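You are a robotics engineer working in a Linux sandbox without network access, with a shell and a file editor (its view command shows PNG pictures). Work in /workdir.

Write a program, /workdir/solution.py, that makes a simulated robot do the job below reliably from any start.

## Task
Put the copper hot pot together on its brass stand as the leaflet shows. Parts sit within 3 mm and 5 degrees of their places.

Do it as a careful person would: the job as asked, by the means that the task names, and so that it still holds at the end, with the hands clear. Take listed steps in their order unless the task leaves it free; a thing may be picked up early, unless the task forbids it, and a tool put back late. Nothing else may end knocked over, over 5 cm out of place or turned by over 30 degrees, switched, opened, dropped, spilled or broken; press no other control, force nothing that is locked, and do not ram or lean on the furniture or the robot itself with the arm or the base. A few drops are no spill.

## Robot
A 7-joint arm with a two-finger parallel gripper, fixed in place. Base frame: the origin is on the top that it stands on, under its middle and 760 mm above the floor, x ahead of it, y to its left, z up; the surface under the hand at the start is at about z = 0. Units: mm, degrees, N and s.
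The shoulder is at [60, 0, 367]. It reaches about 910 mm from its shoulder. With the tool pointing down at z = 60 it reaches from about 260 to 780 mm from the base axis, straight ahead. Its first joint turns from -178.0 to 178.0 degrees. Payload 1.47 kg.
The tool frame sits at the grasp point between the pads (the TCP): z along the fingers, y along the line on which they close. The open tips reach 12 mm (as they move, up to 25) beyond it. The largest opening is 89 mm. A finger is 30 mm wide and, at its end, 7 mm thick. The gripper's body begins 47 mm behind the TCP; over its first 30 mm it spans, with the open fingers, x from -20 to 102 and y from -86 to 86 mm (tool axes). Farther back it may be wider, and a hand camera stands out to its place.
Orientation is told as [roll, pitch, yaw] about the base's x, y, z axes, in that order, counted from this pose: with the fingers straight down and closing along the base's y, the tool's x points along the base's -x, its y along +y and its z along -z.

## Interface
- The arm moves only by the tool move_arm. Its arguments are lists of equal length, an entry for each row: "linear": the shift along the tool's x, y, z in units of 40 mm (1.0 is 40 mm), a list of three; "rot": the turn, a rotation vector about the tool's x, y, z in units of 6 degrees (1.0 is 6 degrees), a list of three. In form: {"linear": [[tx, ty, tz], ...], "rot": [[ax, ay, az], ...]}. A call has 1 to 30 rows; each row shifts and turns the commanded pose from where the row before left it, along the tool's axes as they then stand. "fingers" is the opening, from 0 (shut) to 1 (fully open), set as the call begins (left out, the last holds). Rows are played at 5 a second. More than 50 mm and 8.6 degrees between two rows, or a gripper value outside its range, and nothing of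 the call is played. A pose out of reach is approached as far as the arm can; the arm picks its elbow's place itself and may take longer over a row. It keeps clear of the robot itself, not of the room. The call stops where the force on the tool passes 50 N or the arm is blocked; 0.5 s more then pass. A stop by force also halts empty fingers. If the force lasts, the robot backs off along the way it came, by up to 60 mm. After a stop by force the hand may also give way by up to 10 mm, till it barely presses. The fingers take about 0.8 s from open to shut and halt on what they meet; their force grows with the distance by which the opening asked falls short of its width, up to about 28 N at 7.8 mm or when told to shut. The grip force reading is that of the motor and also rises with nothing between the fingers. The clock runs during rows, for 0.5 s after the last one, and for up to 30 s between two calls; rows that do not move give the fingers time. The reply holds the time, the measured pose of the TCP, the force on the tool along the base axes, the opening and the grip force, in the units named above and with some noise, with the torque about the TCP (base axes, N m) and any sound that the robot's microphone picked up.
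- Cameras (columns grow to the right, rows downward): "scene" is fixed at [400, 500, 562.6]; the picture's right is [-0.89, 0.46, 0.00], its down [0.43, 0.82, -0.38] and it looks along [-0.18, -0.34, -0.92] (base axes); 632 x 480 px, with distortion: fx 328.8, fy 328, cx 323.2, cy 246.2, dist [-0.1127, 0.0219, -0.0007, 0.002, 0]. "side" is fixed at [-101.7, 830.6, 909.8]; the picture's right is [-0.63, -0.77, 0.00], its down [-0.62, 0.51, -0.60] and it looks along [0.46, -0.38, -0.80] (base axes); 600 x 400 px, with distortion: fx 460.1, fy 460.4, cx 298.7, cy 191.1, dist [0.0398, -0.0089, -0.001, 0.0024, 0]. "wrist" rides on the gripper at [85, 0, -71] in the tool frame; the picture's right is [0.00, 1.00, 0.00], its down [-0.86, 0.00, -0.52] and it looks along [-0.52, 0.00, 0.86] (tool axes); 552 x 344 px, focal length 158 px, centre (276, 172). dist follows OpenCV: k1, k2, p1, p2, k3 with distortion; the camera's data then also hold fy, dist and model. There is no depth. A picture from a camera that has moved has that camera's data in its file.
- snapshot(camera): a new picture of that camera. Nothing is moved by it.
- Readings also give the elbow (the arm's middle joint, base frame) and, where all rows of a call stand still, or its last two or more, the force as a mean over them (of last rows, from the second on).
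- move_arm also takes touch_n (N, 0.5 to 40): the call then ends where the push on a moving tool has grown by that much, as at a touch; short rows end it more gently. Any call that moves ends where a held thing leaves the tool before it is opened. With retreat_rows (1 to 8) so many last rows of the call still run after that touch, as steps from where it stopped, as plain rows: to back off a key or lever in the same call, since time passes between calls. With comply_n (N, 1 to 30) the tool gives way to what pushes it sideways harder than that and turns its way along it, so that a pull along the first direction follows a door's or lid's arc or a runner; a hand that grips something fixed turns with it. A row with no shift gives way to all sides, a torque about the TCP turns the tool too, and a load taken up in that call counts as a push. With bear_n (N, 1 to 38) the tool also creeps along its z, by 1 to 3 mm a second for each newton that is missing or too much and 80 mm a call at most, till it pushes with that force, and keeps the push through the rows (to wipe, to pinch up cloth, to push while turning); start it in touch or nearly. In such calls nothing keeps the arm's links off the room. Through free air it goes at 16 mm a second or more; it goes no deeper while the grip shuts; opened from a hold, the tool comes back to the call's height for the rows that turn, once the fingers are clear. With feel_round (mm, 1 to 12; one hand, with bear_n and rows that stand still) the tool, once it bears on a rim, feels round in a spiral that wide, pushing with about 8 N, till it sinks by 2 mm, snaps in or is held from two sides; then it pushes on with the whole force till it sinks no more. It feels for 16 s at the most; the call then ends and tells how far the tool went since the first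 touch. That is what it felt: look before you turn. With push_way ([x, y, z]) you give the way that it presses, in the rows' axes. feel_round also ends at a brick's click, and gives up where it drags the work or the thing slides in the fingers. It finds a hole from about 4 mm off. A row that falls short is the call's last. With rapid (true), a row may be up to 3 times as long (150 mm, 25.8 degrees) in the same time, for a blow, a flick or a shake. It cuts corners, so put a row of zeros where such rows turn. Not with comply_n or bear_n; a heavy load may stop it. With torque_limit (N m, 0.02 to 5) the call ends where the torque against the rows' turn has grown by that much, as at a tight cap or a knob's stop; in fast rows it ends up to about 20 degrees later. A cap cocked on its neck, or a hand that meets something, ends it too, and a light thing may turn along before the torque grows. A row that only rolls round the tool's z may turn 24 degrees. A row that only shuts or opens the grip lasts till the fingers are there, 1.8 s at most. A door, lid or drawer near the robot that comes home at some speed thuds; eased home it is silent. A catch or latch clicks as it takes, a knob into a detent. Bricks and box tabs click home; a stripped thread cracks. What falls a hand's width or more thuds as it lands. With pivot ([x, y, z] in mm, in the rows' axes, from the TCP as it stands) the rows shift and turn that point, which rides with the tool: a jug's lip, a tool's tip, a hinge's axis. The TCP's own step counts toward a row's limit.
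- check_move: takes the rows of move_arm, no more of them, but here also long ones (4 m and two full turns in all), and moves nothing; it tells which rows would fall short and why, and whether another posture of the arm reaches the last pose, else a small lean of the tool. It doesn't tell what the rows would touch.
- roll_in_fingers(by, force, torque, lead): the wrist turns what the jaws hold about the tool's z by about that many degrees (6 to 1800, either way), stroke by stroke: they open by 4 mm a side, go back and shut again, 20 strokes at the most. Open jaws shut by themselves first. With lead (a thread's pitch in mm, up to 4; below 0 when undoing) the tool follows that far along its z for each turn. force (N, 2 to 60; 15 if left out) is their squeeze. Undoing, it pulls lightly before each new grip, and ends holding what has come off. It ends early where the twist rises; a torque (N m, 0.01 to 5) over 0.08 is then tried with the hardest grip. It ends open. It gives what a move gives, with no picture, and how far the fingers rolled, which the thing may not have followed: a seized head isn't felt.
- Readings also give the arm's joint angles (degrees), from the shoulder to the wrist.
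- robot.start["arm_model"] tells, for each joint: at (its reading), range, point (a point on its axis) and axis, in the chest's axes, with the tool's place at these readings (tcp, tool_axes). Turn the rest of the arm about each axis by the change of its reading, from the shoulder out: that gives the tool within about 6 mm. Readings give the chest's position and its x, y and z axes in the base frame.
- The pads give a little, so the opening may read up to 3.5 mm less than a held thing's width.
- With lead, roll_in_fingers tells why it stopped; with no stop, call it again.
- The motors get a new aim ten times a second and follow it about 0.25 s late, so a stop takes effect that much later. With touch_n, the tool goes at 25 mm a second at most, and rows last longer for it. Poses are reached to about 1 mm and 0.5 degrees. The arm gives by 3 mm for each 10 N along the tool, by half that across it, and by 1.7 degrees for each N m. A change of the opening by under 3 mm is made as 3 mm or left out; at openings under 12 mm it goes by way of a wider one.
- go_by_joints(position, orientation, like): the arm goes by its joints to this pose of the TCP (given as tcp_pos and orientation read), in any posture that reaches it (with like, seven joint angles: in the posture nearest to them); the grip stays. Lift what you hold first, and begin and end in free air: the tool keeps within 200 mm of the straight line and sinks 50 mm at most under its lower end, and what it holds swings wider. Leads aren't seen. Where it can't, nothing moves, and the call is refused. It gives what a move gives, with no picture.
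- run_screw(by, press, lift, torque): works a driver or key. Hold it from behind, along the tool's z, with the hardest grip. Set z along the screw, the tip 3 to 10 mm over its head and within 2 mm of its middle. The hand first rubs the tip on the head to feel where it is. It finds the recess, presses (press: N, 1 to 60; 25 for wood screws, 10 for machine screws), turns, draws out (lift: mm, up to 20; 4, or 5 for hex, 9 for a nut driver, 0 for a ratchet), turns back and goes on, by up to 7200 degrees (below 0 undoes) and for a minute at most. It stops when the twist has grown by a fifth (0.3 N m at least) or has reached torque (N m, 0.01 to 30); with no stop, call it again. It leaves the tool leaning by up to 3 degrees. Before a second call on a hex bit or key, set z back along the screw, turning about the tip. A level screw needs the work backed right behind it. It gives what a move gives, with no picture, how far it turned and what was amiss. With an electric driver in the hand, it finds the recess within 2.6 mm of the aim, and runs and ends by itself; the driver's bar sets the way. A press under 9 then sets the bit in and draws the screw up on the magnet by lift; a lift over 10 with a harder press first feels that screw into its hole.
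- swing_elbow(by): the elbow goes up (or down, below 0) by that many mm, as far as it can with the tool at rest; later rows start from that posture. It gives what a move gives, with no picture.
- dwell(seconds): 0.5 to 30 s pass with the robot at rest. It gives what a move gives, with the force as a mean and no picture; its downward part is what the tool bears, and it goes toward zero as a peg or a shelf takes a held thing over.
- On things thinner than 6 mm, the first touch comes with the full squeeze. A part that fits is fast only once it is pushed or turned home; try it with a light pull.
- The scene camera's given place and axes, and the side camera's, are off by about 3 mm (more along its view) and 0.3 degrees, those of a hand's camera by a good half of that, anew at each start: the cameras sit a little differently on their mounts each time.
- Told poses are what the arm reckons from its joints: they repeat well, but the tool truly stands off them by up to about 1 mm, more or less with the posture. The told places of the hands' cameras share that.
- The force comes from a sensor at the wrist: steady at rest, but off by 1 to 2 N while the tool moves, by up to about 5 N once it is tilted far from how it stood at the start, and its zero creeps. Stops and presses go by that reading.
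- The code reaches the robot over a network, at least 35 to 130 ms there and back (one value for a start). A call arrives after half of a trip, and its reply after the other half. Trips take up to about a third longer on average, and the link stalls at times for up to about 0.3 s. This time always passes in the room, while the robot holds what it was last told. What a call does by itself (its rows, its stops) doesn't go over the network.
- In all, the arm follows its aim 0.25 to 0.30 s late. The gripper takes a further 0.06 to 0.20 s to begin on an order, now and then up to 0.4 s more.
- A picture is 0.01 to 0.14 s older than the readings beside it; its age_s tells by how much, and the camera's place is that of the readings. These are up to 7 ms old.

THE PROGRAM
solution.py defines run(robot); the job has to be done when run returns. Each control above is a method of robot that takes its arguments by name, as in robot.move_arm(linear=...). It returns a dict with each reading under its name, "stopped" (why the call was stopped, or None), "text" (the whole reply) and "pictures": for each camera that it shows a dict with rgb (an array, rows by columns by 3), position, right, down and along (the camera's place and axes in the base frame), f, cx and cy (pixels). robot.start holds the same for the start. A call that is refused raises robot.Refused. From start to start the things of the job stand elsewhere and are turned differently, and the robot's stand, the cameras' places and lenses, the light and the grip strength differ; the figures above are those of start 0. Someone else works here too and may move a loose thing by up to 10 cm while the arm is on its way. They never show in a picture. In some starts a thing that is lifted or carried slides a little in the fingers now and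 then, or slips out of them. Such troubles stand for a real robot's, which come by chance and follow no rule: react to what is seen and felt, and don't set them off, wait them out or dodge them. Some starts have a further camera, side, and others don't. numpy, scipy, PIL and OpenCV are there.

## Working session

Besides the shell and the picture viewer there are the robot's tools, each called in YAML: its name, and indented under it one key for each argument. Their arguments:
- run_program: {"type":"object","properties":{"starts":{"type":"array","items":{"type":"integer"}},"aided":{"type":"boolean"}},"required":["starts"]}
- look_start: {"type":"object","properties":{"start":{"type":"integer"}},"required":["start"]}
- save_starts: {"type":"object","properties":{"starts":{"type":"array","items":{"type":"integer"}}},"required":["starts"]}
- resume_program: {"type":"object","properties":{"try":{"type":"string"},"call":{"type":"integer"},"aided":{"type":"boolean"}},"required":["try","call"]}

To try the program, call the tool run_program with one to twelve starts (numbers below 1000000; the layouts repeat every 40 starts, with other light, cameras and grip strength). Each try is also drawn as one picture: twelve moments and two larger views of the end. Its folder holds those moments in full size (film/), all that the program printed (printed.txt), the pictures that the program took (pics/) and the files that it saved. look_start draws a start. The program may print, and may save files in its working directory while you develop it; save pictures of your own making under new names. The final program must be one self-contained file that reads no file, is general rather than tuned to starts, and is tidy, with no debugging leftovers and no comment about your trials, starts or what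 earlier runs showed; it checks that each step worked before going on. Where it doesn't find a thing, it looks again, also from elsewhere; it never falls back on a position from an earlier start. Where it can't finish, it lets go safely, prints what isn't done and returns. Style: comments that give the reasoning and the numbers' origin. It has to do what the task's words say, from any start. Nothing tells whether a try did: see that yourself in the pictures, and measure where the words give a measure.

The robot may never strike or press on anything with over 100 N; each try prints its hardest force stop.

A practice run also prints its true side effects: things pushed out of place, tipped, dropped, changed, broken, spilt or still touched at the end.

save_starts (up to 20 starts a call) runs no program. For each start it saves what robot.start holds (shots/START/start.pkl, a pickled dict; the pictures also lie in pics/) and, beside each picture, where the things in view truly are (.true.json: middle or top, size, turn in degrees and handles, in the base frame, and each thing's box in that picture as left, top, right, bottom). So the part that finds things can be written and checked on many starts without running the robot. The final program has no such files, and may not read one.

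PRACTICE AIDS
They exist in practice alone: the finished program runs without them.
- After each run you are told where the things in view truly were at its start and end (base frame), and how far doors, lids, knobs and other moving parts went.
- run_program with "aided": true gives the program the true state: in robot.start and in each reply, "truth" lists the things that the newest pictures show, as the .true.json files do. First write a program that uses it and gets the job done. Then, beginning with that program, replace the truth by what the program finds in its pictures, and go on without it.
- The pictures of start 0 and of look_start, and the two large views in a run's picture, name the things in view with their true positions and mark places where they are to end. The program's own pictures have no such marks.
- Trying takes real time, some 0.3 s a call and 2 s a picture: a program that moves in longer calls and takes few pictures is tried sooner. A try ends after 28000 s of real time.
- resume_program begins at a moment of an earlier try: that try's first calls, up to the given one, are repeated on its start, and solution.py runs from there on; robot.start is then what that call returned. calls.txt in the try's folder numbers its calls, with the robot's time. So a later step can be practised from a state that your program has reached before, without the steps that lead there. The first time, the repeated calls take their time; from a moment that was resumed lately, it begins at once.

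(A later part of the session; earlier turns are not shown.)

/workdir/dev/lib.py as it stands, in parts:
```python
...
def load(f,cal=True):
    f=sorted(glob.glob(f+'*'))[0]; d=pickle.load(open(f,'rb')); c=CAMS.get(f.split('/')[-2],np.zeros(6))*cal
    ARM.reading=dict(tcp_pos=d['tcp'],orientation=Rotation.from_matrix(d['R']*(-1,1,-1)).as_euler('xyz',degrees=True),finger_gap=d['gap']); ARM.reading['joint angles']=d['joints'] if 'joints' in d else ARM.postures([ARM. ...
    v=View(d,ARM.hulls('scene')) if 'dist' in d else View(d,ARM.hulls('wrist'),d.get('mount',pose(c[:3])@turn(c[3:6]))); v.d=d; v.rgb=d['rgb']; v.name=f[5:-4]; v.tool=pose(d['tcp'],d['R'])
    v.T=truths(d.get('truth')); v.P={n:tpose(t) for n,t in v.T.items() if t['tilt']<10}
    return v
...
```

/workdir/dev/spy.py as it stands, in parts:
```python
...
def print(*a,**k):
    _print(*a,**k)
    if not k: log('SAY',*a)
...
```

```bash
cd /workdir && ls runs/033_start314/pics | sed -n 1,254p | tr '\n' ' ' | cut -c1-3000; echo; ls runs/033_start314/film; cat runs/033_start314/printed.txt
```

```text
000_scene.json 000_scene.png 000_side.json 000_side.png 000_wrist.json 000_wrist.png 005_wrist.json 005_wrist.png 008_wrist.json 008_wrist.png 012_wrist.json 012_wrist.png 016_wrist.json 016_wrist.png 017_scene.json 017_scene.png 024_wrist.json 024_wrist.png 026_wrist.json 026_wrist.png 029_wrist.json 029_wrist.png 031_wrist.json 031_wrist.png 035_wrist.json 035_wrist.png 038_wrist.json 038_wrist.png 043_wrist.json 043_wrist.png 045_wrist.json 045_wrist.png 048_wrist.json 048_wrist.png 056_wrist.json 056_wrist.png 059_wrist.json 059_wrist.png 064_wrist.json 064_wrist.png 068_wrist.json 068_wrist.png 073_wrist.json 073_wrist.png 075_wrist.json 075_wrist.png 079_wrist.json 079_wrist.png 089_wrist.json 089_wrist.png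 092_wrist.json 092_wrist.png 095_wrist.json 095_wrist.png 099_wrist.json 099_wrist.png 104_wrist.json 104_wrist.png 106_wrist.json 106_wrist.png 108_wrist.json 108_wrist.png 115_wrist.json 115_wrist.png 118_wrist.json 118_wrist.png 121_wrist.json 121_wrist.png 125_wrist.json 125_wrist.png 130_wrist.json 130_wrist.png 132_wrist.json 132_wrist.png 136_wrist.json 136_wrist.png 173_wrist.json 173_wrist.png 175_wrist.json 175_wrist.png 179_wrist.json 179_wrist.png 182_wrist.json 182_wrist.png 187_wrist.json 187_wrist.png 189_wrist.json 189_wrist.png 192_wrist.json 192_wrist.png 203_wrist.json 203_wrist.png 205_wrist.json 205_wrist.png 208_wrist.json 208_wrist.png 211_wrist.json 211_wrist.png 215_wrist.json 215_wrist.png 217_wrist.json 217_wrist.png 220_wrist.json 220_wrist.png 227_wrist.json 227_wrist.png 229_wrist.json 229_wrist.png 235_wrist.json 235_wrist.png 237_wrist.json 237_wrist.png 241_wrist.json 241_wrist.png 243_wrist.json 243_wrist.png 249_wrist.json 249_wrist.png 252_wrist.json 252_wrist.png 254_wrist.json 254_wrist.png 256_wrist.json 256_wrist.png 257_scene.json 257_scene.png 265_wrist.json 265_wrist.png 268_wrist.json 268_wrist.png 271_wrist.json 271_wrist.png 274_wrist.json 274_wrist.png 277_wrist.json 277_wrist.png 278_scene.json 278_scene.png 283_wrist.json 283_wrist.png 287_wrist.json 287_wrist.png 291_wrist.json 291_wrist.png 293_wrist.json 293_wrist.png 297_wrist.json 297_wrist.png 302_wrist.json 302_wrist.png 304_wrist.json 304_wrist.png 306_wrist.json 306_wrist.png 311_wrist.json 311_wrist.png 315_wrist.json 315_wrist.png 317_wrist.json 317_wrist.png 319_wrist.json 319_wrist.png 322_wrist.json 322_wrist.png 325_wrist.json 325_wrist.png 327_wrist.json 327_wrist.png 329_wrist.json 329_wrist.png 331_wrist.json 331_wrist.png 336_wrist.json 336_wrist.png 338_wrist.json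 338_wrist.png 340_wrist.json 340_wrist.png 342_wrist.json 342_wrist.png 346_wrist.json 346_wrist.png 349_wrist.json 349_wrist.png 351_wrist.json 351_wrist.png 354_wrist.json 354_wrist.png 357_wrist.json 357_wrist.png 359_wrist.json 359_wrist.png 362_wrist.json 362_wrist.png 369_wrist.json 369_wrist.png 372_wrist.json 372_wrist.png 376_wrist.json 376_wrist.png 379_wrist.json 379_wrist.png 382_wrist.json 382_wrist.png 383_scene.json 383_scene.png 388_wrist.json 

00_0s.png
01_55s.png
02_86s.png
03_127s.png
04_189s.png
05_278s.png
06_348s.png
07_490s.png
08_667s.png
09_875s.png
10_940s.png
11_1100s.png
The cup has slid by 2 mm in the fingers.
The pot has slid by 2 mm in the fingers.
The lid has slid by 4 mm in the fingers.
Setback with the flue: the held thing left the tool.
The rack has moved by 38 mm.
Stopped: the flue is nowhere to be seen. Not done: flue, cap.
```

```bash
cd /workdir && ls src && wc -l src/* && sed -n 1,400p src/h*.py
```

```text
a_geometry.py
b_shapes.py
c_things.py
d_vision.py
e_arm.py
f_scene.py
g_plan.py
h_job.py
  118 src/a_geometry.py
  138 src/b_shapes.py
  136 src/c_things.py
  285 src/d_vision.py
  147 src/e_arm.py
  160 src/f_scene.py
  183 src/g_plan.py
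  468 src/h_job.py
 1635 total
# ----------------------------------------------------------------- the job

TRIES = 20  # for each part; standing up one that has fallen over takes up to four
HIGH = 380  # well above the leaflet, which is the tallest thing at 265 mm
FALLEN = 40  # the tilt beyond which a part is stood up on the table before it is fitted


class Job:
    def __init__(self, robot):
        self.arm = Arm(robot)
        self.scene = Scene(self.arm)
        self.held = None  # the part in the fingers
        self.grasp = None  # its pose in the tool's axes
        self.square = None  # the heading of the table's edge
        self.done = []

    # Getting about

    def go(self, *way, **options):
        """As Arm.go; the held part's pose follows."""
        try:
            return self.arm.go(*way, **options)
        finally:
            if self.held:
                self.scene.at[self.held] = self.arm.tool @ self.grasp

    def travel(self, goal):
        way = route(self.arm, self.scene, goal, self.held)
        for leg in np.array_split(way, 1 + int(3 * norm((goal - self.arm.tool)[:3, 2]))):  # by 20 degrees of lean
            self.go(*leg, step=22 if self.held else 35)
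            self.arm.raise_elbow()

    def rise(self):
        """Goes up above everything, and by the joints to over the stand, which undoes a cramped posture."""
        with contextlib.suppress(Setback):  # from a cramped posture the tool may get only near the aim
            self.go(raised(self.arm.tool, max(HIGH - self.arm.tool[2, 3], 0)))
        self.arm.swing_to(self.over(self.scene.middle("stand"), HIGH))

    def creep(self, goal):
        """Goes slowly where nothing should be in the way."""
        if self.go(goal, step=5, touch_n=8):  # above the 5 N by which the force may read wrong
            self.go(raised(self.arm.tool, 10))
            raise Setback("something was in the hand's way")

    def views_from(self, tool, rolls=(-85, 85)):
        """Pictures with the camera on opposite sides of the tool, so that its errors cancel."""
        roll, views = self.arm.postures([tool])[0][0, 6], []
        limit = 155 - max(rolls)  # keeps the last joint off its stops
        for angle in sorted(np.clip(wrapped(roll, 180), -limit, limit) - roll + np.array(rolls), key=abs, reverse=True):
            self.travel(tool @ turn(angle * Z))
            views.append(self.scene.look())
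        return views

    def over(self, place, height):
        """A tool pose for looking down on a place, within the arm's easy reach."""
        azimuth, radius = self.arm.azimuth(place), np.clip(norm((place - self.arm.foot)[:2]), 280, 690)
        return pose(self.arm.foot + radius * toward(azimuth) + height * Z) @ hand(azimuth)

    # Finding things

    def sweep(self, radius, azimuths):
        """Pictures of the whole table."""
        arm, views = self.arm, []
        self.go(raised(arm.tool, max(HIGH - arm.tool[2, 3], 0)))
        for azimuth in sorted(azimuths, reverse=bool(arm.azimuth(arm.tool[:3, 3]) > np.mean(azimuths))):
            arm.swing_to(pose(arm.foot + radius * toward(azimuth) + HIGH * Z) @ hand(azimuth, 15))
            views.append(self.scene.look())
        return views + [self.scene.look("scene")]

    def survey(self):
        """Finds every thing; what one sweep misses is sought from a nearer and a farther one."""
        arm, scene, views = self.arm, self.scene, []
        missing = ["leaflet", "stand", "pot", "lid", "rack", "cup", "flue", "cap", "ring"]  # what hides most first
        found = collections.defaultdict(list)
        # The cameras' mounts aren't measured yet, so a small part may match only faintly. Such a match
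        # counts once the other sweeps show no better; every part is seen from close before it is taken.
        for radius, azimuths, enough in ((460, range(-65, 80, 45), 0.5), (380, range(-80, 90, 40), SEEN),
                                         (560, range(-70, 100, 40), THERE)):
            views = self.sweep(radius, azimuths)
            for name in list(missing):
                found[name].append(scene.search_table(name, views, arm.foot, 900))
                merit, at = best_of(found[name])
                if merit > enough:
                    scene.at[name] = at
                    missing.remove(name)
            if not missing:
                break
        else:
            raise Stuck("not found: " + ", ".join(missing))
        for name in DIVIDERS:  # too thin to see from here; they are looked at before they are taken
            scene.at[name], scene.on[name] = scene.free_slots(name)[0], "rack"
        scene.mark_ground()
        self.square = edge_heading(views, scene.at["stand"][:3, 3], heading(scene.at["leaflet"][:, 0]))
        self.rise()
        self.calibrate()

    def calibrate(self):
        """Takes the pictures for Scene.calibrate; anew, if someone moves the stand meanwhile."""
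        scene = self.scene
        for _ in range(3):
            before, views = scene.at["stand"], []
            for height, roll in (220, 0), (110, -85), (110, 85), (110, 0):
                self.travel(self.over(scene.middle("stand"), height) @ turn(roll * Z))
                views.append(scene.look())
            scene.refresh(views[-1])
            if apart(scene.at["stand"], before) < 8:
                return scene.calibrate(views)
        raise Stuck("the stand doesn't stay in one place")

    def sightings(self, name):
        """Lists of (quality, pose) for a lost part, each from a wider or slower search than the last."""
        scene, shape, last = self.scene, SHAPES[name], self.scene.middle(name)

        def look_round(place):
            return self.views_from(self.over(place, place[2] + shape.bound + 70), (-135, -45, 45, 135))

        def confirmed(*found):  # a faint match is judged by pictures from all round it
            merit, at = best_of(found)
            if THERE < merit < SURE:
                close = [view.without(scene.others(name)) for view in look_round(moved(at, shape.middle))]
                merit, at = scene.best_fit(name, close, [at], scene.others(name), (4, 4, 1, 1, 1, 8))
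            return [(merit, at)] if merit and scene.can_rest(name, at) else []

        rests = [] if name in DIVIDERS else list(FALLS[name].rests)  # steel has no colour to go by
        views = look_round(last)
        scene.refresh(views[-1], name)
        # It may have come straight down: as it was, or into its place, or back into the rack.
        # A slot hides a divider's cut corner, so it is taken to be the same way round as it fell.
        slots = [slot for slot in scene.free_slots(name) if norm(turn_between(slot, scene.at[name])) < 90]
        expected = [at for at in self.seats(name) + slots if norm(at[:2, 3] - last[:2]) < 40]
        expected += [scene.at[name]] if scene.can_rest(name, scene.at[name]) else []
        found = [scene.best_fit(name, views, [at], scene.others(name), (1.5, 1.5, 0.5, 0, 0, 1.5)) for at in expected]
        yield [(merit + SEEN - THERE, at) for merit, at in found] + confirmed(  # where it is expected, less is enough
            *[scene.search_table(name, views, last, 300, rest) for rest in rests])
        for askew in False, True:
            yield confirmed(scene.search_fallen(name, views, last, askew))
        if rests:
            self.rise()
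            views = self.sweep(480, range(-70, 100, 40))
            self.rise()
            yield confirmed(*[scene.search_table(name, views, last, 900, rest) for rest in rests])
        places = last * (1, 1, 0) + 190 * toward(np.arange(0, 360, 60))
        for place in places[scene.outside(places) < 100]:
            yield confirmed(scene.search_fallen(name, look_round(place), place, False))

    def find(self, name):
        """Finds a part that has fallen or isn't where it was."""
        scene, found = self.scene, []
        skin = moved(scene.at[name], SHAPES[name].skin)
        scene.at[name] = raised(scene.at[name], min((scene.skyline(name, within=0)(skin) - skin[:, 2]).max(), 0))
        for enough in SEEN, (SEEN + THERE) / 2:  # the second round asks less, as steel may mirror the table
            for search, more in enumerate(self.sightings(name)):
                found += more
                merit, at = max([match for match in found if match[0] > enough], default=(0, None),
                                key=lambda match: match[0] - apart(match[1], scene.at[name]) / 3000)  # near ones first
                if merit > (SURE if search < 2 else enough):  # a weak match only counts once all near by is tried
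                    scene.at[name] = at
                    scene.on.pop(name, None)
                    if any(apart(at, slot) < 6 for slot in scene.free_slots(name)):
                        scene.on[name] = "rack"
                    return
        raise Stuck(f"the {name} is nowhere to be seen")

    # Putting a part in its place

    def seats(self, name):
        """The poses in which a part is in its place."""
        step, at = STEPS[name], self.scene.at
        # The leaflet shows the handles toward the reader and away, and the dividers and knobs across.
        base = pose(at[step.base][:3, 3]) @ turn((heading(at["pot"][:, 0]) if step.base == "pot" else self.square) * Z)
        if name not in DIVIDERS:
            return [base @ pose(step.seat)]
        slots = [base @ turn(angle * Z) @ pose(step.seat) for angle in (0, 180)]
        return [slot for slot in slots if all(apart(slot, at[other]) > 20 for other in self.done if other in DIVIDERS)]

    def seat_like(self, name, like):
        """Of the poses in which a part is in its place, the nearest to this one."""
        seat, period = min(self.seats(name), key=lambda seat: apart(seat, like)), STEPS[name].period
        if SHAPES[name].round:
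            return unspun(seat, like)
        return seat @ turn(period * round(heading((inverse(seat) @ like)[:, 0]) / period) * Z)

    def seated(self, name):
        """Whether a part is within the task's 3 mm, and its 5 degrees less what a measurement may be off."""
        at = self.scene.at[name]
        seat = self.seat_like(name, at)
        return apart(at, seat) < 3 and norm(turn_between(at, seat)) < 3.5

    def take(self, name, move):
        """Grips a part. Tells False, and leaves it, if it has moved since the grip was chosen."""
        arm, scene, planned = self.arm, self.scene, self.scene.at[name]
        arm.fingers(move.width + SPARE)
        lying = tilt(planned) > FALLEN
        views = self.views_from(self.over(scene.middle(name), 90) if lying else raised(planned @ move.hold, 65))
        scene.refresh(views[-1])
        if apart(scene.at[name], planned) > SPARE / 2:
            return False
        if name in scene.on:  # the rack's edges are plainer than a divider's, which can only shift along its slot
            seen = (scene.refit("rack", views, (12, 12, 1, 0, 0, 8))
                    and scene.refit(name, views, (2, 0.3, 0.3, 0, 0, 0.3), (4, 2, 6, 5, 10, 3), axes=planned[:3, :3]))
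        else:
            seen = scene.refit(name, views, (12, 12, 1, 0, 0, 8), (12, 12, 6, 12, 12, 12))
        if not seen:
            raise Setback(f"the {name} isn't where it was")
        if apart(scene.at[name], planned) > SPARE / 2 or norm(turn_between(scene.at[name], planned)) > 8:
            return False
        self.travel(raised(scene.at[name] @ move.hold, 50))
        for height in 8, 0:  # the last short move corrects the longer one's error
            self.creep(raised(scene.at[name] @ move.hold, height))
        if lying and name in DIVIDERS:  # it is only 3 mm thick, so the table is felt; the tips sink 2 mm as they shut
            self.go(raised(arm.tool, -8), step=0.6, touch_n=3)
            self.go(raised(arm.tool, 2))
        if not lying and scene.missing(name, scene.look()):
            raise Setback(f"the {name} isn't between the fingers")
        arm.fingers(0)
        if abs(arm.gap - move.width) > min(3.5, move.width / 2):  # the pads give by up to 3.5 mm
            raise Setback(f"the fingers shut to {arm.gap:.1f} mm on the {name}")
        self.held = name
        scene.on.pop(name, None)
        self.grasp = inverse(arm.tool) @ scene.at[name]
        self.see_offset(scene.look())
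        return True

    def see_offset(self, view):
        """The pads centre a part, but under load they stand about a millimetre to one side."""
        name, shape, tool = self.held, SHAPES[self.held], self.arm.tool
        self.grasp[1, 3] -= moved(self.grasp, shape.middle)[1]
        at = fit(shape, tool @ self.grasp, [view], self.scene.others(name), (0, 1, 0, 0, 0, 0), tool[:3, :3])
        if apart(at, tool @ self.grasp) < 1.5:  # any farther, and it is some other edge that was matched
            self.grasp = inverse(tool) @ at
        self.scene.at[name] = tool @ self.grasp

    def drag(self, name, move):
        """Sets the shut fingers on a part and slides it; 6 N let the pads grip it better than the table does."""
        if move.hold is None:
            raise Setback(f"the hand can't get at the {name}")
        arm, tool = self.arm, self.scene.at[name] @ move.hold
        arm.fingers(0)
        self.travel(raised(tool, 40))
        self.creep(raised(tool, 8))
        self.go(raised(tool, -8), step=1, touch_n=3)
        arm.press(between(arm.tool, move.goal @ inverse(self.scene.at[name]) @ arm.tool, 3, 5), 6)
        self.go(raised(arm.tool, 30), step=8)
        self.scene.at[name] = move.goal

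    def see_grasp(self, view, goal):
        """Sees whether the held part has slid or swung between the pads, and can still be brought to the goal."""
        arm, scene, name, tool = self.arm, self.scene, self.held, self.arm.tool
        before, spin, pads = scene.at[name], not SHAPES[name].round, moved(tool, (tip(arm.gap) - 8) * Z)
        # The grip was measured from two sides, so this one picture must be clearly better to overrule it.
        seen = scene.refit(name, [view], np.zeros(6), (5, 0.3, 10, 0, 0, 8 * spin),
                           (15, 0.3, 30, 0, 15, 25 * spin), axes=tool[:3, :3], margin=0.06,
                           elsewhere=[turn(angle * tool[:3, 1], pads) @ before for angle in (-40, -22, 22, 40)])
        if not seen and name != "cap":  # the cap shows only faintly against the lid's copper
            raise Setback(f"the {name} isn't seen between the fingers")
        self.grasp = inverse(tool) @ scene.at[name]
        if apart(scene.at[name], before) > 1:
            print(f"The {name} has slid by {apart(scene.at[name], before):.0f} mm in the fingers.")
        if tilt(inverse(before) @ scene.at[name]) > 8:
            if awkwardness(arm, scene, name, [goal @ inverse(self.grasp)], round(arm.gap))[0] == np.inf:
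                raise Setback(f"the {name} has swung too far in the fingers")
            self.travel(raised(goal, STEPS[name].depth + 12) @ inverse(self.grasp))

    def feel_grasp(self, slot):
        """Feels how a divider sits in the fingers, as the camera sees it only edge on.

        Its lower edge is set on the pot's rim, 48 mm over the pot's floor, at two places, which
        tells its height and its slant. Then its inner edge is brought against the chimney.
        """
        self.go(raised(self.arm.tool, 25))
        near, far = (self.lower(slot @ pose(out * X), 60, lift=12) for out in (28, 48))
        slant = np.clip(heading((20, near - far)), -20, 20) * (abs(near - far) > 0.7)
        self.grasp = self.grasp @ pose((48 - near) * Z) @ turn(slant * Y)
        for out in 48, 14:
            self.go(slot @ pose((out, 0, 54)) @ inverse(self.grasp), step=5)
        if self.go(slot @ pose((-16, 0, 54)) @ inverse(self.grasp), step=0.6, touch_n=3):
            felt = (inverse(slot) @ self.scene.at[self.held])[0, 3]
            self.grasp = self.grasp @ pose((-1.7 - felt) * X)  # there the chimney is 1.7 mm inside the seated edge

    def lower(self, goal, depth, lift=0):
        """Lifts the held part, brings it over the goal and lowers it till it rests; slowly from the given depth.

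        Tells how far above the goal it rests.
        """
        tool = goal @ inverse(self.grasp)
        height = self.arm.tool[2, 3] + lift - tool[2, 3]
        above = raised(tool, min(height, depth + 4))
        touch = 9 if self.held == "pot" else 4  # the pot's own 5 N come off the hand first
        if lift:
            self.go(raised(self.arm.tool, lift), step=5)
        if not self.go(raised(tool, height), above, step=4, touch_n=touch):
            if not self.go(above, raised(tool, -12), step=1.5, touch_n=touch):
                raise Setback(f"the {self.held} meets nothing to rest on")
        return self.scene.at[self.held][2, 3] - goal[2, 3]

    def ease_in(self, goal, depth, lift=0):
        """As lower; then a light push that gives way sideways lets a round part slide down its seat's chamfer."""
        height = self.lower(goal, depth, lift)
        if self.held not in DIVIDERS and 1 < height < 7:
            self.arm.press([], 5, comply_n=1)
            self.scene.at[self.held] = self.arm.tool @ self.grasp
        return self.scene.at[self.held][2, 3] - goal[2, 3]

    def nudges(self, height):
        """What to try, in the held part's axes, when it rests too high. The fits leave about 1 mm of play."""
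        if self.held not in DIVIDERS:
            return [pose(radius * toward(angle)) for radius, pitch in ((1.2, 60), (2.4, 40))
                    for angle in range(0, 360, pitch)]
        if height < 38:  # between the chimney's ribs, and on those of the wall
            return [turn(angle * Z, -24 * X) for angle in (1, -1, 2, -2)]
        return [pose(y * Y) for y in (0.9, -0.9, 1.8, -1.8)] if height < 46 else []  # higher up is the pot's rim

    def feel_in(self, goal, depth, enough):
        """Lowers the held part into its place, trying round about where it catches. Tells whether it is in."""
        height = self.ease_in(goal, depth)
        nudges = self.nudges(height)
        while height > enough and nudges:
            trial = goal @ nudges.pop(0)
            lift = max(height + 3, 11) - (self.scene.at[self.held] - goal)[2, 3]
            lower = self.ease_in(trial, depth, lift)
            if lower < max(height - 1.5, enough):
                goal, height, nudges = trial, lower, self.nudges(lower)
        return height <= enough

    def release(self):
        self.arm.fingers(self.arm.gap + SPARE)
        self.held = None
        self.go(raised(self.arm.tool, 50), step=12)

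    def set_down(self, goal):
        name = self.held
        self.travel(goal @ inverse(self.grasp))
        self.lower(goal, 3)
        self.release()
        self.scene.at[name] = goal

    def insert(self, goal):
        """Carries the held part over its place, looks at both once more, and lowers it in."""
        scene, name, depth = self.scene, self.held, STEPS[self.held].depth
        for _ in range(2):
            self.travel(raised(goal, depth + 12) @ inverse(self.grasp))
            view = scene.look()
            if name in DIVIDERS:  # seen edge on, it shows nothing more
                self.see_offset(view)
            else:
                self.see_grasp(view, goal)
            scene.refresh(view, name)
            goal, before = self.seat_like(name, goal), goal
            if apart(goal, before) > 8:
                continue
            if name in DIVIDERS:  # 25 mm above the floor both ends are between their ribs, which lead it home
                done = self.feel_in(goal, depth, 25)
                if not done:
                    self.feel_grasp(goal)
                    done = self.feel_in(goal, depth, 25)
            else:
                done = self.feel_in(goal, depth, 3)
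            if done:
                self.release()
                scene.at[name] = goal
                return
        raise Setback(f"the {name} doesn't go down into its place")

    def review(self, tool):
        """Takes two pictures of the work, and corrects by them where it stands."""
        views = self.views_from(tool)
        self.scene.refit("pot" if "pot" in self.done else "stand", views, (2, 2, 0.5, 0, 0, 2))
        return views

    def feel_for(self, name):
        """Tells whether the fingers find a divider in its slot."""
        arm, scene = self.arm, self.scene
        scene.at[name] = slot = self.seat_like(name, scene.at[name])
        move = best_move(arm, scene, name, [slot], 360)
        if move.hold is None:
            return False
        self.travel(raised(slot @ move.hold, 50))
        self.creep(slot @ move.hold)
        arm.fingers(0)
        there = arm.holding
        self.release()
        return there

    def check(self, name):
        """Tells from two pictures whether a part sits in its place."""
        scene, at = self.scene, self.scene.at[name]
        top = moved(at, SHAPES[name].height * Z)
        roll = heading(at[:, 0]) if name in DIVIDERS else self.arm.azimuth(top)  # a divider is seen from its faces
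        views = self.review(pose(top + 55 * Z) @ hand(roll))
        if name in DIVIDERS:  # between its ribs it can only stand too high; it mirrors the pot, so it shows faintly
            choices = [raised(self.seat_like(name, at), height) for height in range(0, 45, 6)]
            scene.at[name] = max(choices, key=lambda choice: quality(DIVIDER, choice, views, scene.others(name)))
            seen = scene.refit(name, views, (0.5, 0.5, 0, 0, 0, 1)) or self.feel_for(name)
        else:
            seen = scene.refit(name, views, (2, 2, 1, 0, 0, 3), (4, 4, 8, 8, 8, 8), margin=0.06)
        if not seen:
            raise Setback(f"the {name} isn't seen in its place")
        return self.seated(name)

    def let_go(self):
```

```bash
cd /workdir && sed -n 400,470p src/h*.py; cat src/g_plan.py
```

```text
    def let_go(self):
        """Frees the hand after a setback; what it still holds is stood on the table."""
        arm, scene = self.arm, self.scene
        for _ in range(3):
            if self.held and arm.holding:
                goals = free_spots(arm, scene, self.held, 1) @ [turn(angle * Z) for angle in ANY]
                costs = awkwardness(arm, scene, self.held, goals @ inverse(self.grasp), round(arm.gap))
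                with contextlib.suppress(Setback):
                    return self.set_down(goals[costs.argmin()])
        with contextlib.suppress(Setback):
            self.release()

    def bring(self, name):
        """Moves a part to its place; or first stands it up, or nearer by where no one grip suits both ends."""
        arm, scene, seats = self.arm, self.scene, self.seats(name)
        spot, lying, direct = free_spots(arm, scene, name, 1)[0], tilt(scene.at[name]) > FALLEN, False
        if lying:
            move = righting_move(arm, scene, name)
        else:
            move = best_move(arm, scene, name, seats, STEPS[name].period)
            direct = move.cost < 40 or (name in DIVIDERS and move.hold is not None)
            if not direct:  # a divider is set down turned as in its slot, so that the slot's grip suits it there
                nearer = (best_move(arm, scene, name, [unspun(spot, seat) for seat in seats], 360) if name in DIVIDERS
                          else best_move(arm, scene, name, [spot], ROUND))
                direct = move.cost < nearer.cost + 25
                move = move if direct else nearer
        if move.hold is None:
            self.drag(name, dragging_move(arm, scene, name))
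            self.find(name)
        elif self.take(name, move):
            self.insert(move.goal) if direct else self.set_down(move.goal)
            if lying:
                self.find(name)

    def fit_part(self, name):
        """Brings a part to its place till it is seen to sit there."""
        trouble = None
        for _ in range(TRIES):
            try:
                if trouble:
                    if "fell short" in trouble:
                        self.rise()
                    self.find(name)
                    self.review(self.over(self.scene.middle("stand"), 110))  # the work may have been knocked
                    trouble = None
                if not self.seated(name):
                    self.bring(name)
                if self.seated(name) and self.check(name):
                    self.scene.on[name] = STEPS[name].base
                    self.done.append(name)
                    return
            except Setback as setback:
                trouble = str(setback)
                print(f"Setback with the {name}: {trouble}.")
                self.let_go()
        raise Stuck(f"the {name} isn't in its place after {TRIES} tries")


def run(robot):
    job = Job(robot)
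    try:
        job.survey()
        for name in STEPS:
            job.fit_part(name)
        print("The hot pot is put together." if job.seated("pot") else "All parts are on, but the pot has shifted.")
    except (Stuck, Setback, robot.Refused) as trouble:
        print(f"Stopped: {trouble}. Not done: {', '.join(name for name in STEPS if name not in job.done)}.")
    with contextlib.suppress(robot.Refused):
        job.let_go()
# ---------------------------------------------------------------- planning

SPARE = 16  # by so much the fingers open beyond a part's width

# How a part is moved: the grip's width, the tool's pose on the part, and the part's pose at the end.
Move = collections.namedtuple("Move", "cost width hold goal")


def hold(grip, lean):
    """The tool's pose on a part: the pads' lowest corner at the grip's height, and their ends across its axis."""
    sine, cosine = np.sin(np.radians(abs(lean))), np.cos(np.radians(lean))
    side = 1 if lean >= 0 else -1
    beside = min(16 * cosine - 8 * sine, grip.rise * cosine / (sine + 1e-9))
    return pose((-side * beside, 0, grip.low)) @ hand(0, lean) @ pose((16 * side, 0, -tip(grip.width)))


def awkwardness(arm, scene, name, tools, width, spare=SPARE):
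    """For each tool pose, how tight it is for the open hand and for the joints; infinite where it won't do."""
    angles, reached = arm.postures(tools)
    own = (tip(width) - tip(width + spare)) * Z + hand_points(width + spare)
    points, under = np.array([moved(tool, own) for tool in tools]), arm.underside(angles)
    # The tips' place is known to a millimetre; farther up, the hand's model is rough and needs more room.
    need = np.minimum(1.5 + 0.15 * (tip(width) - own[:, 2]), 7)
    need = np.r_[need, need, [10] * under.shape[1]]
    coming = points + np.outer(np.resize(range(10, 80, 10), len(own)), Z)  # samples of the way down
    points = np.concatenate([points, coming, under], 1)
    rooms = [(shape.distance(at, points) / need).min(1) for shape, at in scene.others(name)]
    rooms = np.array(rooms + [(points[..., 2] / need).min(1)])
    # Three times the needed room costs nothing; a twisted wrist or a nearly straight elbow costs more and more.
    cost = 3 * (np.maximum(3 - rooms, 0) ** 2).sum(0) + (angles[:, 6] / 80) ** 4 + (angles[:, 4] / 30) ** 2
    return np.where(reached & (rooms.min(0) >= 1), cost + np.maximum(55 - angles[:, 3], 0) / 3, np.inf)


def best_move(arm, scene, name, goals, period):
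    """The handiest way to take a part and set it at one of the goals, turned by any multiple of the period."""
    spins = np.arange(0, 360, 180 if name in DIVIDERS else ROUND)
    change = spins[None] - spins[:, None]
    best = Move(np.inf, None, None, None)
    for lean in 0, 15, -15, 30, -30, 45, -45, 60, -60, 75, -75:
        for rank, grip in enumerate(STEPS[name].grips):
            least = 0.4 * abs(lean) + 5 * (lean < 0) + 10 * rank  # leaning back puts the camera low
            if least >= best.cost:
                continue
            holds = [turn(spin * Z) @ hold(grip, lean) for spin in spins]
            taking = least + awkwardness(arm, scene, name, scene.at[name] @ holds, grip.width)
            if name in DIVIDERS:
                taking[1] += 20  # held this way round, the chimney hides it from the camera
            for goal in goals if taking.min() < best.cost else ():
                cost = taking[:, None] + awkwardness(arm, scene, name, goal @ holds, grip.width)
                cost[change % period != 0] = np.inf
                i, j = np.unravel_index(cost.argmin(), cost.shape)
                if cost[i, j] < best.cost:
                    best = Move(cost[i, j], grip.width, holds[i], goal @ turn(change[i, j] * Z))
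    return best


def pinch(frame, width, floor):
    """The tool's pose with these axes and the pads on their origin, as near the pads' middle as the floor allows."""
    corner = np.array([-16 * np.sign(round(frame[2, 0], 2)), 0, tip(width)])  # the lowest one
    inward = np.array([0, 0, tip(width) - 8]) - corner
    room = frame[2, 3] - (width / 2 + 15) * abs(frame[2, 1]) - floor - 1.6
    return frame @ pose(-corner - inward * np.clip(room / (frame[2, :3] @ inward), -0.1, 1))


def righting_move(arm, scene, name):
    """How to stand up a part that has fallen over: the hand leans one way to take it, the other to set it down.

    That makes a quarter turn, so a part that is upside down takes two such moves. Where the hand
    has no room to lean, the part is first moved as it lies to where there is.
    """
    shape, at, spots = SHAPES[name], scene.at[name], free_spots(arm, scene, name, 6)
    left = max(tilt(at) - 90, 55) if tilt(at) > 110 else 0  # the tilt after this move; from 55 the cap tips upright
    floor = max(moved(at, shape.skin)[:, 2].min(), 0)

    def everywhere(stance):  # at each free spot and each heading
        return np.concatenate(spots[:, None] @ [turn(angle * Z) for angle in ANY] @ shape.grounded(stance))

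    def costs(tools, width):  # steep leans are the least sure
        if tilt(tools[0]) < 110 or moved(tools[0], hand_points(width))[:, 2].min() < 0:
            return np.full(len(tools), np.inf)
        return awkwardness(arm, scene, name, tools, width) + 30 * tools[:, 2, 0] ** 4

    lying = np.r_[[at], everywhere(at)]
    best, onward, holds = Move(np.inf, None, None, None), np.inf, []
    for (width, frame), lean in itertools.product(FALLS[name].pinches, np.arange(0, 360, 7.5)):
        held, upright = frame @ hand(0, lean), frame[2, 2] > 0.5
        if abs((at @ held)[2, 1]) > (0.15 if shape.body.round and upright else 0.5):  # the fingers close about level
            continue
        if not left and tilt(held) > 110 and held[2, 3] < (at @ held)[2, 3] - floor:
            held = pinch(held, width, 0)  # the table is nearest when it is set down
        else:
            held = inverse(at) @ pinch(at @ held, width, floor)
        taking = costs(lying @ held, width)
        holds.append((width, held, taking))
        for slant in {left, -left} if upright and taking.min() < np.inf else ():
            goals = everywhere(turn(slant * Y) @ inverse(frame))
            setting = costs(goals @ held, width)
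            onward = np.minimum(onward, taking + setting.min())
            if taking[0] + setting.min() < best.cost:
                best = Move(taking[0] + setting.min(), width, held, goals[setting.argmin()])
    for width, held, taking in holds:  # moving it as it lies is charged with standing it up from there
        totals = 10 + 0.05 * norm((lying - at)[:, :3, 3]) + taking[0] + taking + onward
        if totals.min() < best.cost:
            best = Move(totals.min(), width, held, lying[totals.argmin()])
    return best


def dragging_move(arm, scene, name):
    """How to draw a part into the open with the shut fingers set on top of it, where they can't get round it."""
    shape, at, middle = SHAPES[name], scene.at[name], scene.middle(name)
    shifts = toward(np.arange(0, 360, 10))[:, None] * np.arange(0, 91, 6)[:, None]
    points = moved(at, shape.skin[shape.sample]) + 2 * Z + shifts[:, :, None]
    rooms = np.min([other.distance(there, points, 50).min(2) for other, there in scene.others(name)], 0)
    free = np.minimum.accumulate(rooms, 1) > min(rooms[0, 0], 0) - 1
    free &= scene.outside(middle + shifts.reshape(-1, 3)).reshape(free.shape) < 20
    merits = np.where(free, rooms + 0.02 * norm(shifts), -np.inf)[:, 3:]
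    top = shape.top(at)
    touch = top[(norm((top - middle)[:, :2]) - 0.3 * top[:, 2]).argmin()]
    tools = [pose(touch) @ hand(angle, lean) for angle in range(0, 360, ROUND) for lean in (0, 15, 30, 45, -15, -30)]
    tools = np.array([pinch(tool, 0, touch[2] - 1.6) for tool in tools])
    taking = awkwardness(arm, scene, name, tools, 0, 0) + 20 * abs(tools[:, 2, 0])
    tools, taking = tools[taking.argsort()[:20]], np.sort(taking)[:20]
    best = Move(np.inf, None, None, None)
    for i in np.flatnonzero(np.isfinite(merits.max(1))):
        shift = shifts[i, merits[i].argmax() + 3]
        on_the_way = [awkwardness(arm, scene, name, pose(share * shift) @ tools, 0, 0) for share in (0.33, 0.67, 1)]
        cost = taking + np.mean(on_the_way, 0) - merits[i].max()
        if cost.min() < best.cost:
            best = Move(cost.min(), 0, inverse(at) @ tools[cost.argmin()], pose(shift) @ at)
    return best


def free_spots(arm, scene, name, count):
    """Roomy places on the table in easy reach; first those on the way from a part to the stand."""
    radius, spots = SHAPES[name].radius, square(arm.foot, 700, 15)
    spots = spots[abs(norm(spots - arm.foot) - 480) < 180]  # where the hand gets down upright
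    spots = spots[scene.outside(spots) < -radius]
    skins = np.concatenate([moved(at, shape.skin[::10]) for shape, at in scene.others(name)])
    room = KDTree(skins[:, :2]).query(spots[:, :2])[0] - radius
    cost = norm(spots - scene.middle(name)) + norm(spots - scene.middle("stand")) + 15 * np.maximum(50 - room, 0)
    chosen = []
    for _ in range(count):
        chosen.append(spots[cost.argmin()])
        cost[norm(spots - chosen[-1]) < 80] = np.inf
    return np.array([pose(spot) for spot in chosen])


def route(arm, scene, goal, held=None):
    """Poses that lead the hand, and what it holds, past or over everything to the goal or to above it.

    A part is carried close over the table, and round things rather than over them, so that it
    does no harm if it falls.
    """
    ends = []
    for end in arm.tool, goal:  # as lean and roll against the arm, so the wrist never turns through its stop
        own = turn(-arm.azimuth(end[:3, 3]) * Z) @ end
        lean = unit(np.cross(own[:3, 2], Z)) * (180 - tilt(own))
        ends.append([*end[:3, 3], *lean, heading((turn(-lean) @ own)[:, 0])])
    chord = (goal - arm.tool)[:3, 3] * (1, 1, 0)
    shares = np.linspace(0, 1, int(max(norm(chord) / 8, abs(np.diff(ends, axis=0)[0, 3:]).max() / 5)) + 2)
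    stations = np.linspace(*ends, len(shares))
    body = hand_points(round(arm.gap))
    if held:
        body = np.r_[body, moved(inverse(arm.tool) @ scene.at[held], SHAPES[held].skin[::2])]
    skyline, choices = scene.skyline(held), []
    for bow in (0, 0.15, -0.15, 0.3, -0.3, 0.45, -0.45) if norm(chord) > 100 else (0,):
        places = stations[:, :3] + bow * np.outer(np.sin(np.pi * shares), np.cross(Z, chord))
        way = np.array([pose(place) @ turn(arm.azimuth(place) * Z) @ turn(station[3:6]) @ hand(station[6])
                        for place, station in zip(places, stations)])
        angles, reached = arm.postures(way)
        points = np.concatenate([[moved(p, body) for p in way], arm.underside(angles)], 1)
        tops = skyline(points)  # the clearance below allows for a part that slides down, and for cut corners
        heights = lowest = places[:, 2] + (tops + np.where(tops > 0, 28, 20) - points[..., 2]).max(1)
        if not held:  # an empty hand keeps above the parts, wherever someone may have put them
            heights = np.maximum(heights, max(min(places[[0, -1], 2]), min(norm(chord), 170)))
        heights = np.minimum(np.maximum.accumulate(heights), np.maximum.accumulate(heights[::-1])[::-1])  # no dips
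        way[:, 2, 3] = heights
        cost = (1 + 2.5 * bow ** 2) * heights.mean() + 1000 * (~reached).mean()
        cost += 5 * max(scene.outside(places).max(), 0) if held else 0
        choices.append((cost, [*way, raised(goal, max(lowest[-1] - goal[2, 3], 0))]))
    return min(choices, key=lambda choice: choice[0])[1]
```

```bash
cd /workdir && python3 - <<'E'
import json,glob
for n in ['227','229','235','237','241','243','249','252','254','256']:
    j=json.load(open(f'runs/033_start314/pics/{n}_wrist.json'))
    print(n,j.get('position'),j.get('time'))
for f in sorted(glob.glob('runs/033_start314/pics/*_wrist.json')):
    j=json.load(open(f)); print(f[-14:-5],j['position'],end='; ')
E
sed -n 196,240p runs/033_start314/calls.txt | tr '\n' ';'
```

```text
227 [532.1, 124.4, 279.9] None
229 [545.7, -44.6, 280.0] None
235 [419.6, 405.9, 186.7] None
237 [539.6, 286.8, 186.0] None
241 [536.1, 400.6, 109.3] None
243 [535.8, 400.8, 109.3] None
249 [468.2, 93.5, 375.1] None
252 [478.2, -27.1, 375.1] None
254 [588.0, 103.6, 374.9] None
256 [598.1, -15.9, 375.9] None
000_wrist [171.5, 298.0, 392.1]; 005_wrist [239.3, 491.4, 470.3]; 008_wrist [535.5, 220.7, 471.1]; 012_wrist [553.8, -179.3, 470.1]; 016_wrist [281.6, -475.5, 470.7]; 024_wrist [615.8, 48.1, 290.4]; 026_wrist [531.0, 125.3, 180.2]; 029_wrist [545.8, -43.1, 181.2]; 031_wrist [615.9, 46.8, 181.8]; 035_wrist [784.6, 37.9, 170.8]; 038_wrist [740.3, -126.0, 171.7]; 043_wrist [836.2, -66.8, 107.4]; 045_wrist [836.3, -66.6, 107.6]; 048_wrist [615.1, 53.2, 164.5]; 056_wrist [531.9, 123.9, 177.2]; 059_wrist [545.7, -44.6, 178.1]; 064_wrist [860.9, -36.9, 161.4]; 068_wrist [777.5, -185.1, 160.4]; 073_wrist [875.5, -144.9, 135.8]; 075_wrist [875.2, -146.1, 135.8]; 079_wrist [568.6, 45.0, 208.3]; 089_wrist [532.3, 125.2,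 177.3]; 092_wrist [547.5, -43.5, 177.3]; 095_wrist [764.4, -183.5, 232.2]; 099_wrist [618.5, -270.9, 232.2]; 104_wrist [729.6, -295.2, 152.6]; 106_wrist [728.7, -295.0, 152.5]; 108_wrist [596.9, 94.2, 239.0]; 115_wrist [532.8, 125.0, 288.1]; 118_wrist [546.8, -44.3, 288.0]; 121_wrist [476.8, 156.1, 187.8]; 125_wrist [596.2, 276.1, 189.3]; 130_wrist [478.3, 286.6, 124.3]; 132_wrist [478.4, 286.7, 124.3]; 136_wrist [619.6, -63.7, 308.0]; 173_wrist [635.0, 49.6, 286.4]; 175_wrist [504.2, -59.8, 286.1]; 179_wrist [633.9, 307.4, 188.8]; 182_wrist [515.8, 185.1, 189.8]; 187_wrist [621.8, 184.6, 124.1]; 189_wrist [621.5, 184.1, 123.7]; 192_wrist [444.6, 144.9, 306.7]; 203_wrist [438.5, 18.4, 285.9]; 205_wrist [569.2, 127.1, 286.3]; 208_wrist [310.6, 272.0, 184.3]; 211_wrist [315.7, 102.8, 184.0]; 215_wrist [394.2, 193.5, 119.0]; 217_wrist [394.0, 193.1, 119.1]; 220_wrist [596.5, 95.4, 292.1]; 227_wrist [532.1, 124.4, 279.9]; 229_wrist [545.7, -44.6, 280.0]; 235_wrist [419.6, 405.9, 186.7]; 237_wrist [539.6, 286.8, 186.0]; 241_wrist [536.1, 400.6, 109.3]; 243_wrist [535.8, 400.8, 109.3]; 249_wrist [468.2, 93.5, 375.1]; 252_wrist [478.2, -27.1, 375.1]; 254_wrist [588.0, 103.6, 374.9]; 256_wrist [598.1, -15.9, 375.9]; 265_wrist [246.6, -511.7, 470.9]; 268_wrist [531.9, -272.2, 470.6]; 271_wrist [595.8, 94.0, 470.4]; 274_wrist [410.0, 416.1, 470.5]; 277_wrist [60.9, 543.7, 470.4]; 283_wrist [660.2, 95.7, 180.8]; 287_wrist [666.7, -24.8, 180.9]; 291_wrist [779.2, 102.2, 179.7]; 293_wrist [787.0, -18.0, 180.7]; 297_wrist [550.9, 238.7, 180.5]; 302_wrist [592.0, 125.8, 180.4]; 304_wrist [663.7, 280.5, 180.4]; 306_wrist [704.5, 166.1, 179.5]; 311_wrist [357.4, 228.9, 180.2]; 315_wrist [412.7, 121.9, 180.1]; 317_wrist [519.5, 179.2, 180.3]; 319_wrist [461.7, 284.9, 180.9]; 322_wrist [275.2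, 89.1, 179.6]; 325_wrist [292.3, -28.7, 180.5]; 327_wrist [394.5, 106.4, 181.1]; 329_wrist [411.2, -12.5, 179.8]; 331_wrist [400.0, -50.1, 180.8]; 336_wrist [362.3, -164.3, 180.1]; 338_wrist [475.4, -202.3, 180.4]; 340_wrist [514.6, -87.7, 180.6]; 342_wrist [582.6, -53.5, 180.0]; 346_wrist [556.8, -171.2, 180.2]; 349_wrist [699.7, -79.8, 180.4]; 351_wrist [674.5, -198.2, 179.9]; 354_wrist [468.5, 93.8, 375.3]; 357_wrist [477.3, -26.3, 375.1]; 359_wrist [587.7, 103.3, 375.0]; 362_wrist [598.3, -16.7, 374.9]; 369_wrist [246.1, -511.9, 470.7]; 372_wrist [531.3, -271.9, 470.7]; 376_wrist [596.0, 94.7, 470.3]; 379_wrist [410.1, 416.0, 470.9]; 382_wrist [60.1, 543.5, 470.7]; 388_wrist [659.0, 94.4, 180.3]; 392_wrist [666.0, -24.8, 180.3]; 395_wrist [779.0, 102.4, 179.6]; 397_wrist [786.3, -18.0, 180.9]; 402_wrist [552.0, 238.3, 181.7]; 406_wrist [591.4, 126.2, 179.6]; 409_wrist [663.5, 280.5, 180.6]; 411_wrist [706.0, 166.5, 179.5]; 415_wrist [356.1, 227.0, 179.2]; 418_wrist [412.6, 121.8, 181.0]; 421_wrist [520.1, 179.3, 180.1]; 423_wrist [461.1, 284.0, 180.2]; 425_wrist [274.9, 90.0, 180.0]; 428_wrist [291.0, -29.1, 180.2]; 430_wrist [394.0, 107.1, 180.2]; 432_wrist [410.9, -12.2, 180.2]; 434_wrist [400.0, -50.1, 180.6]; 439_wrist [361.6, -163.3, 180.4]; 441_wrist [476.0, -201.4, 180.1]; 443_wrist [513.1, -87.2, 179.9]; 445_wrist [583.4, -54.3, 179.2]; 449_wrist [556.2, -171.1, 181.1]; 452_wrist [699.5, -79.4, 179.8]; 454_wrist [673.5, -198.0, 180.3]; 196 464.3 s move_arm;197 465.7 s move_arm;198 466.9 s swing_elbow;199 467.0 s snapshot;200 472.5 s move_arm;201 472.6 s snapshot;202 476.2 s move_arm;203 479.8 s move_arm;204 481.0 s move_arm;205 481.1 s snapshot;206 483.1 s move_arm;207 483.3 s snapshot;208 488.3 s move_arm;209 489.7 s move_arm;210 491.5 s move_arm;211 496.0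 s move_arm;212 496.1 s snapshot;213 502.8 s move_arm;214 505.0 s move_arm;215 505.1 s snapshot;216 510.8 s move_arm;217 510.8 s snapshot;218 514.1 s move_arm;219 514.2 s snapshot;220 514.5 s snapshot;221 546.1 s move_arm;222 547.8 s go_by_joints;223 548.8 s move_arm;224 549.8 s move_arm;225 552.0 s go_by_joints;226 553.0 s move_arm;227 553.1 s snapshot;228 554.7 s go_by_joints;229 555.8 s move_arm;230 555.9 s snapshot;231 557.5 s go_by_joints;232 558.5 s move_arm;233 558.6 s snapshot;234 560.2 s go_by_joints;235 561.2 s move_arm;236 561.3 s snapshot;237 563.1 s go_by_joints;238 564.1 s move_arm;239 564.1 s snapshot;240 564.3 s snapshot;
```

```bash
cd /workdir && python3 - <<'E'
from PIL import Image
d='runs/033_start314/pics/'
ims=[Image.open(d+n).convert('RGB') for n in ['243_wrist.png','249_wrist.png','017_scene.png','257_scene.png']]
W=Image.new('RGB',(1264,344+480))
W.paste(ims[0],(0,0));W.paste(ims[1],(632,0));W.paste(ims[2],(0,344));W.paste(ims[3],(632,344))
W.save('/tmp/v314.png')
E
```

```text
(no output)
```

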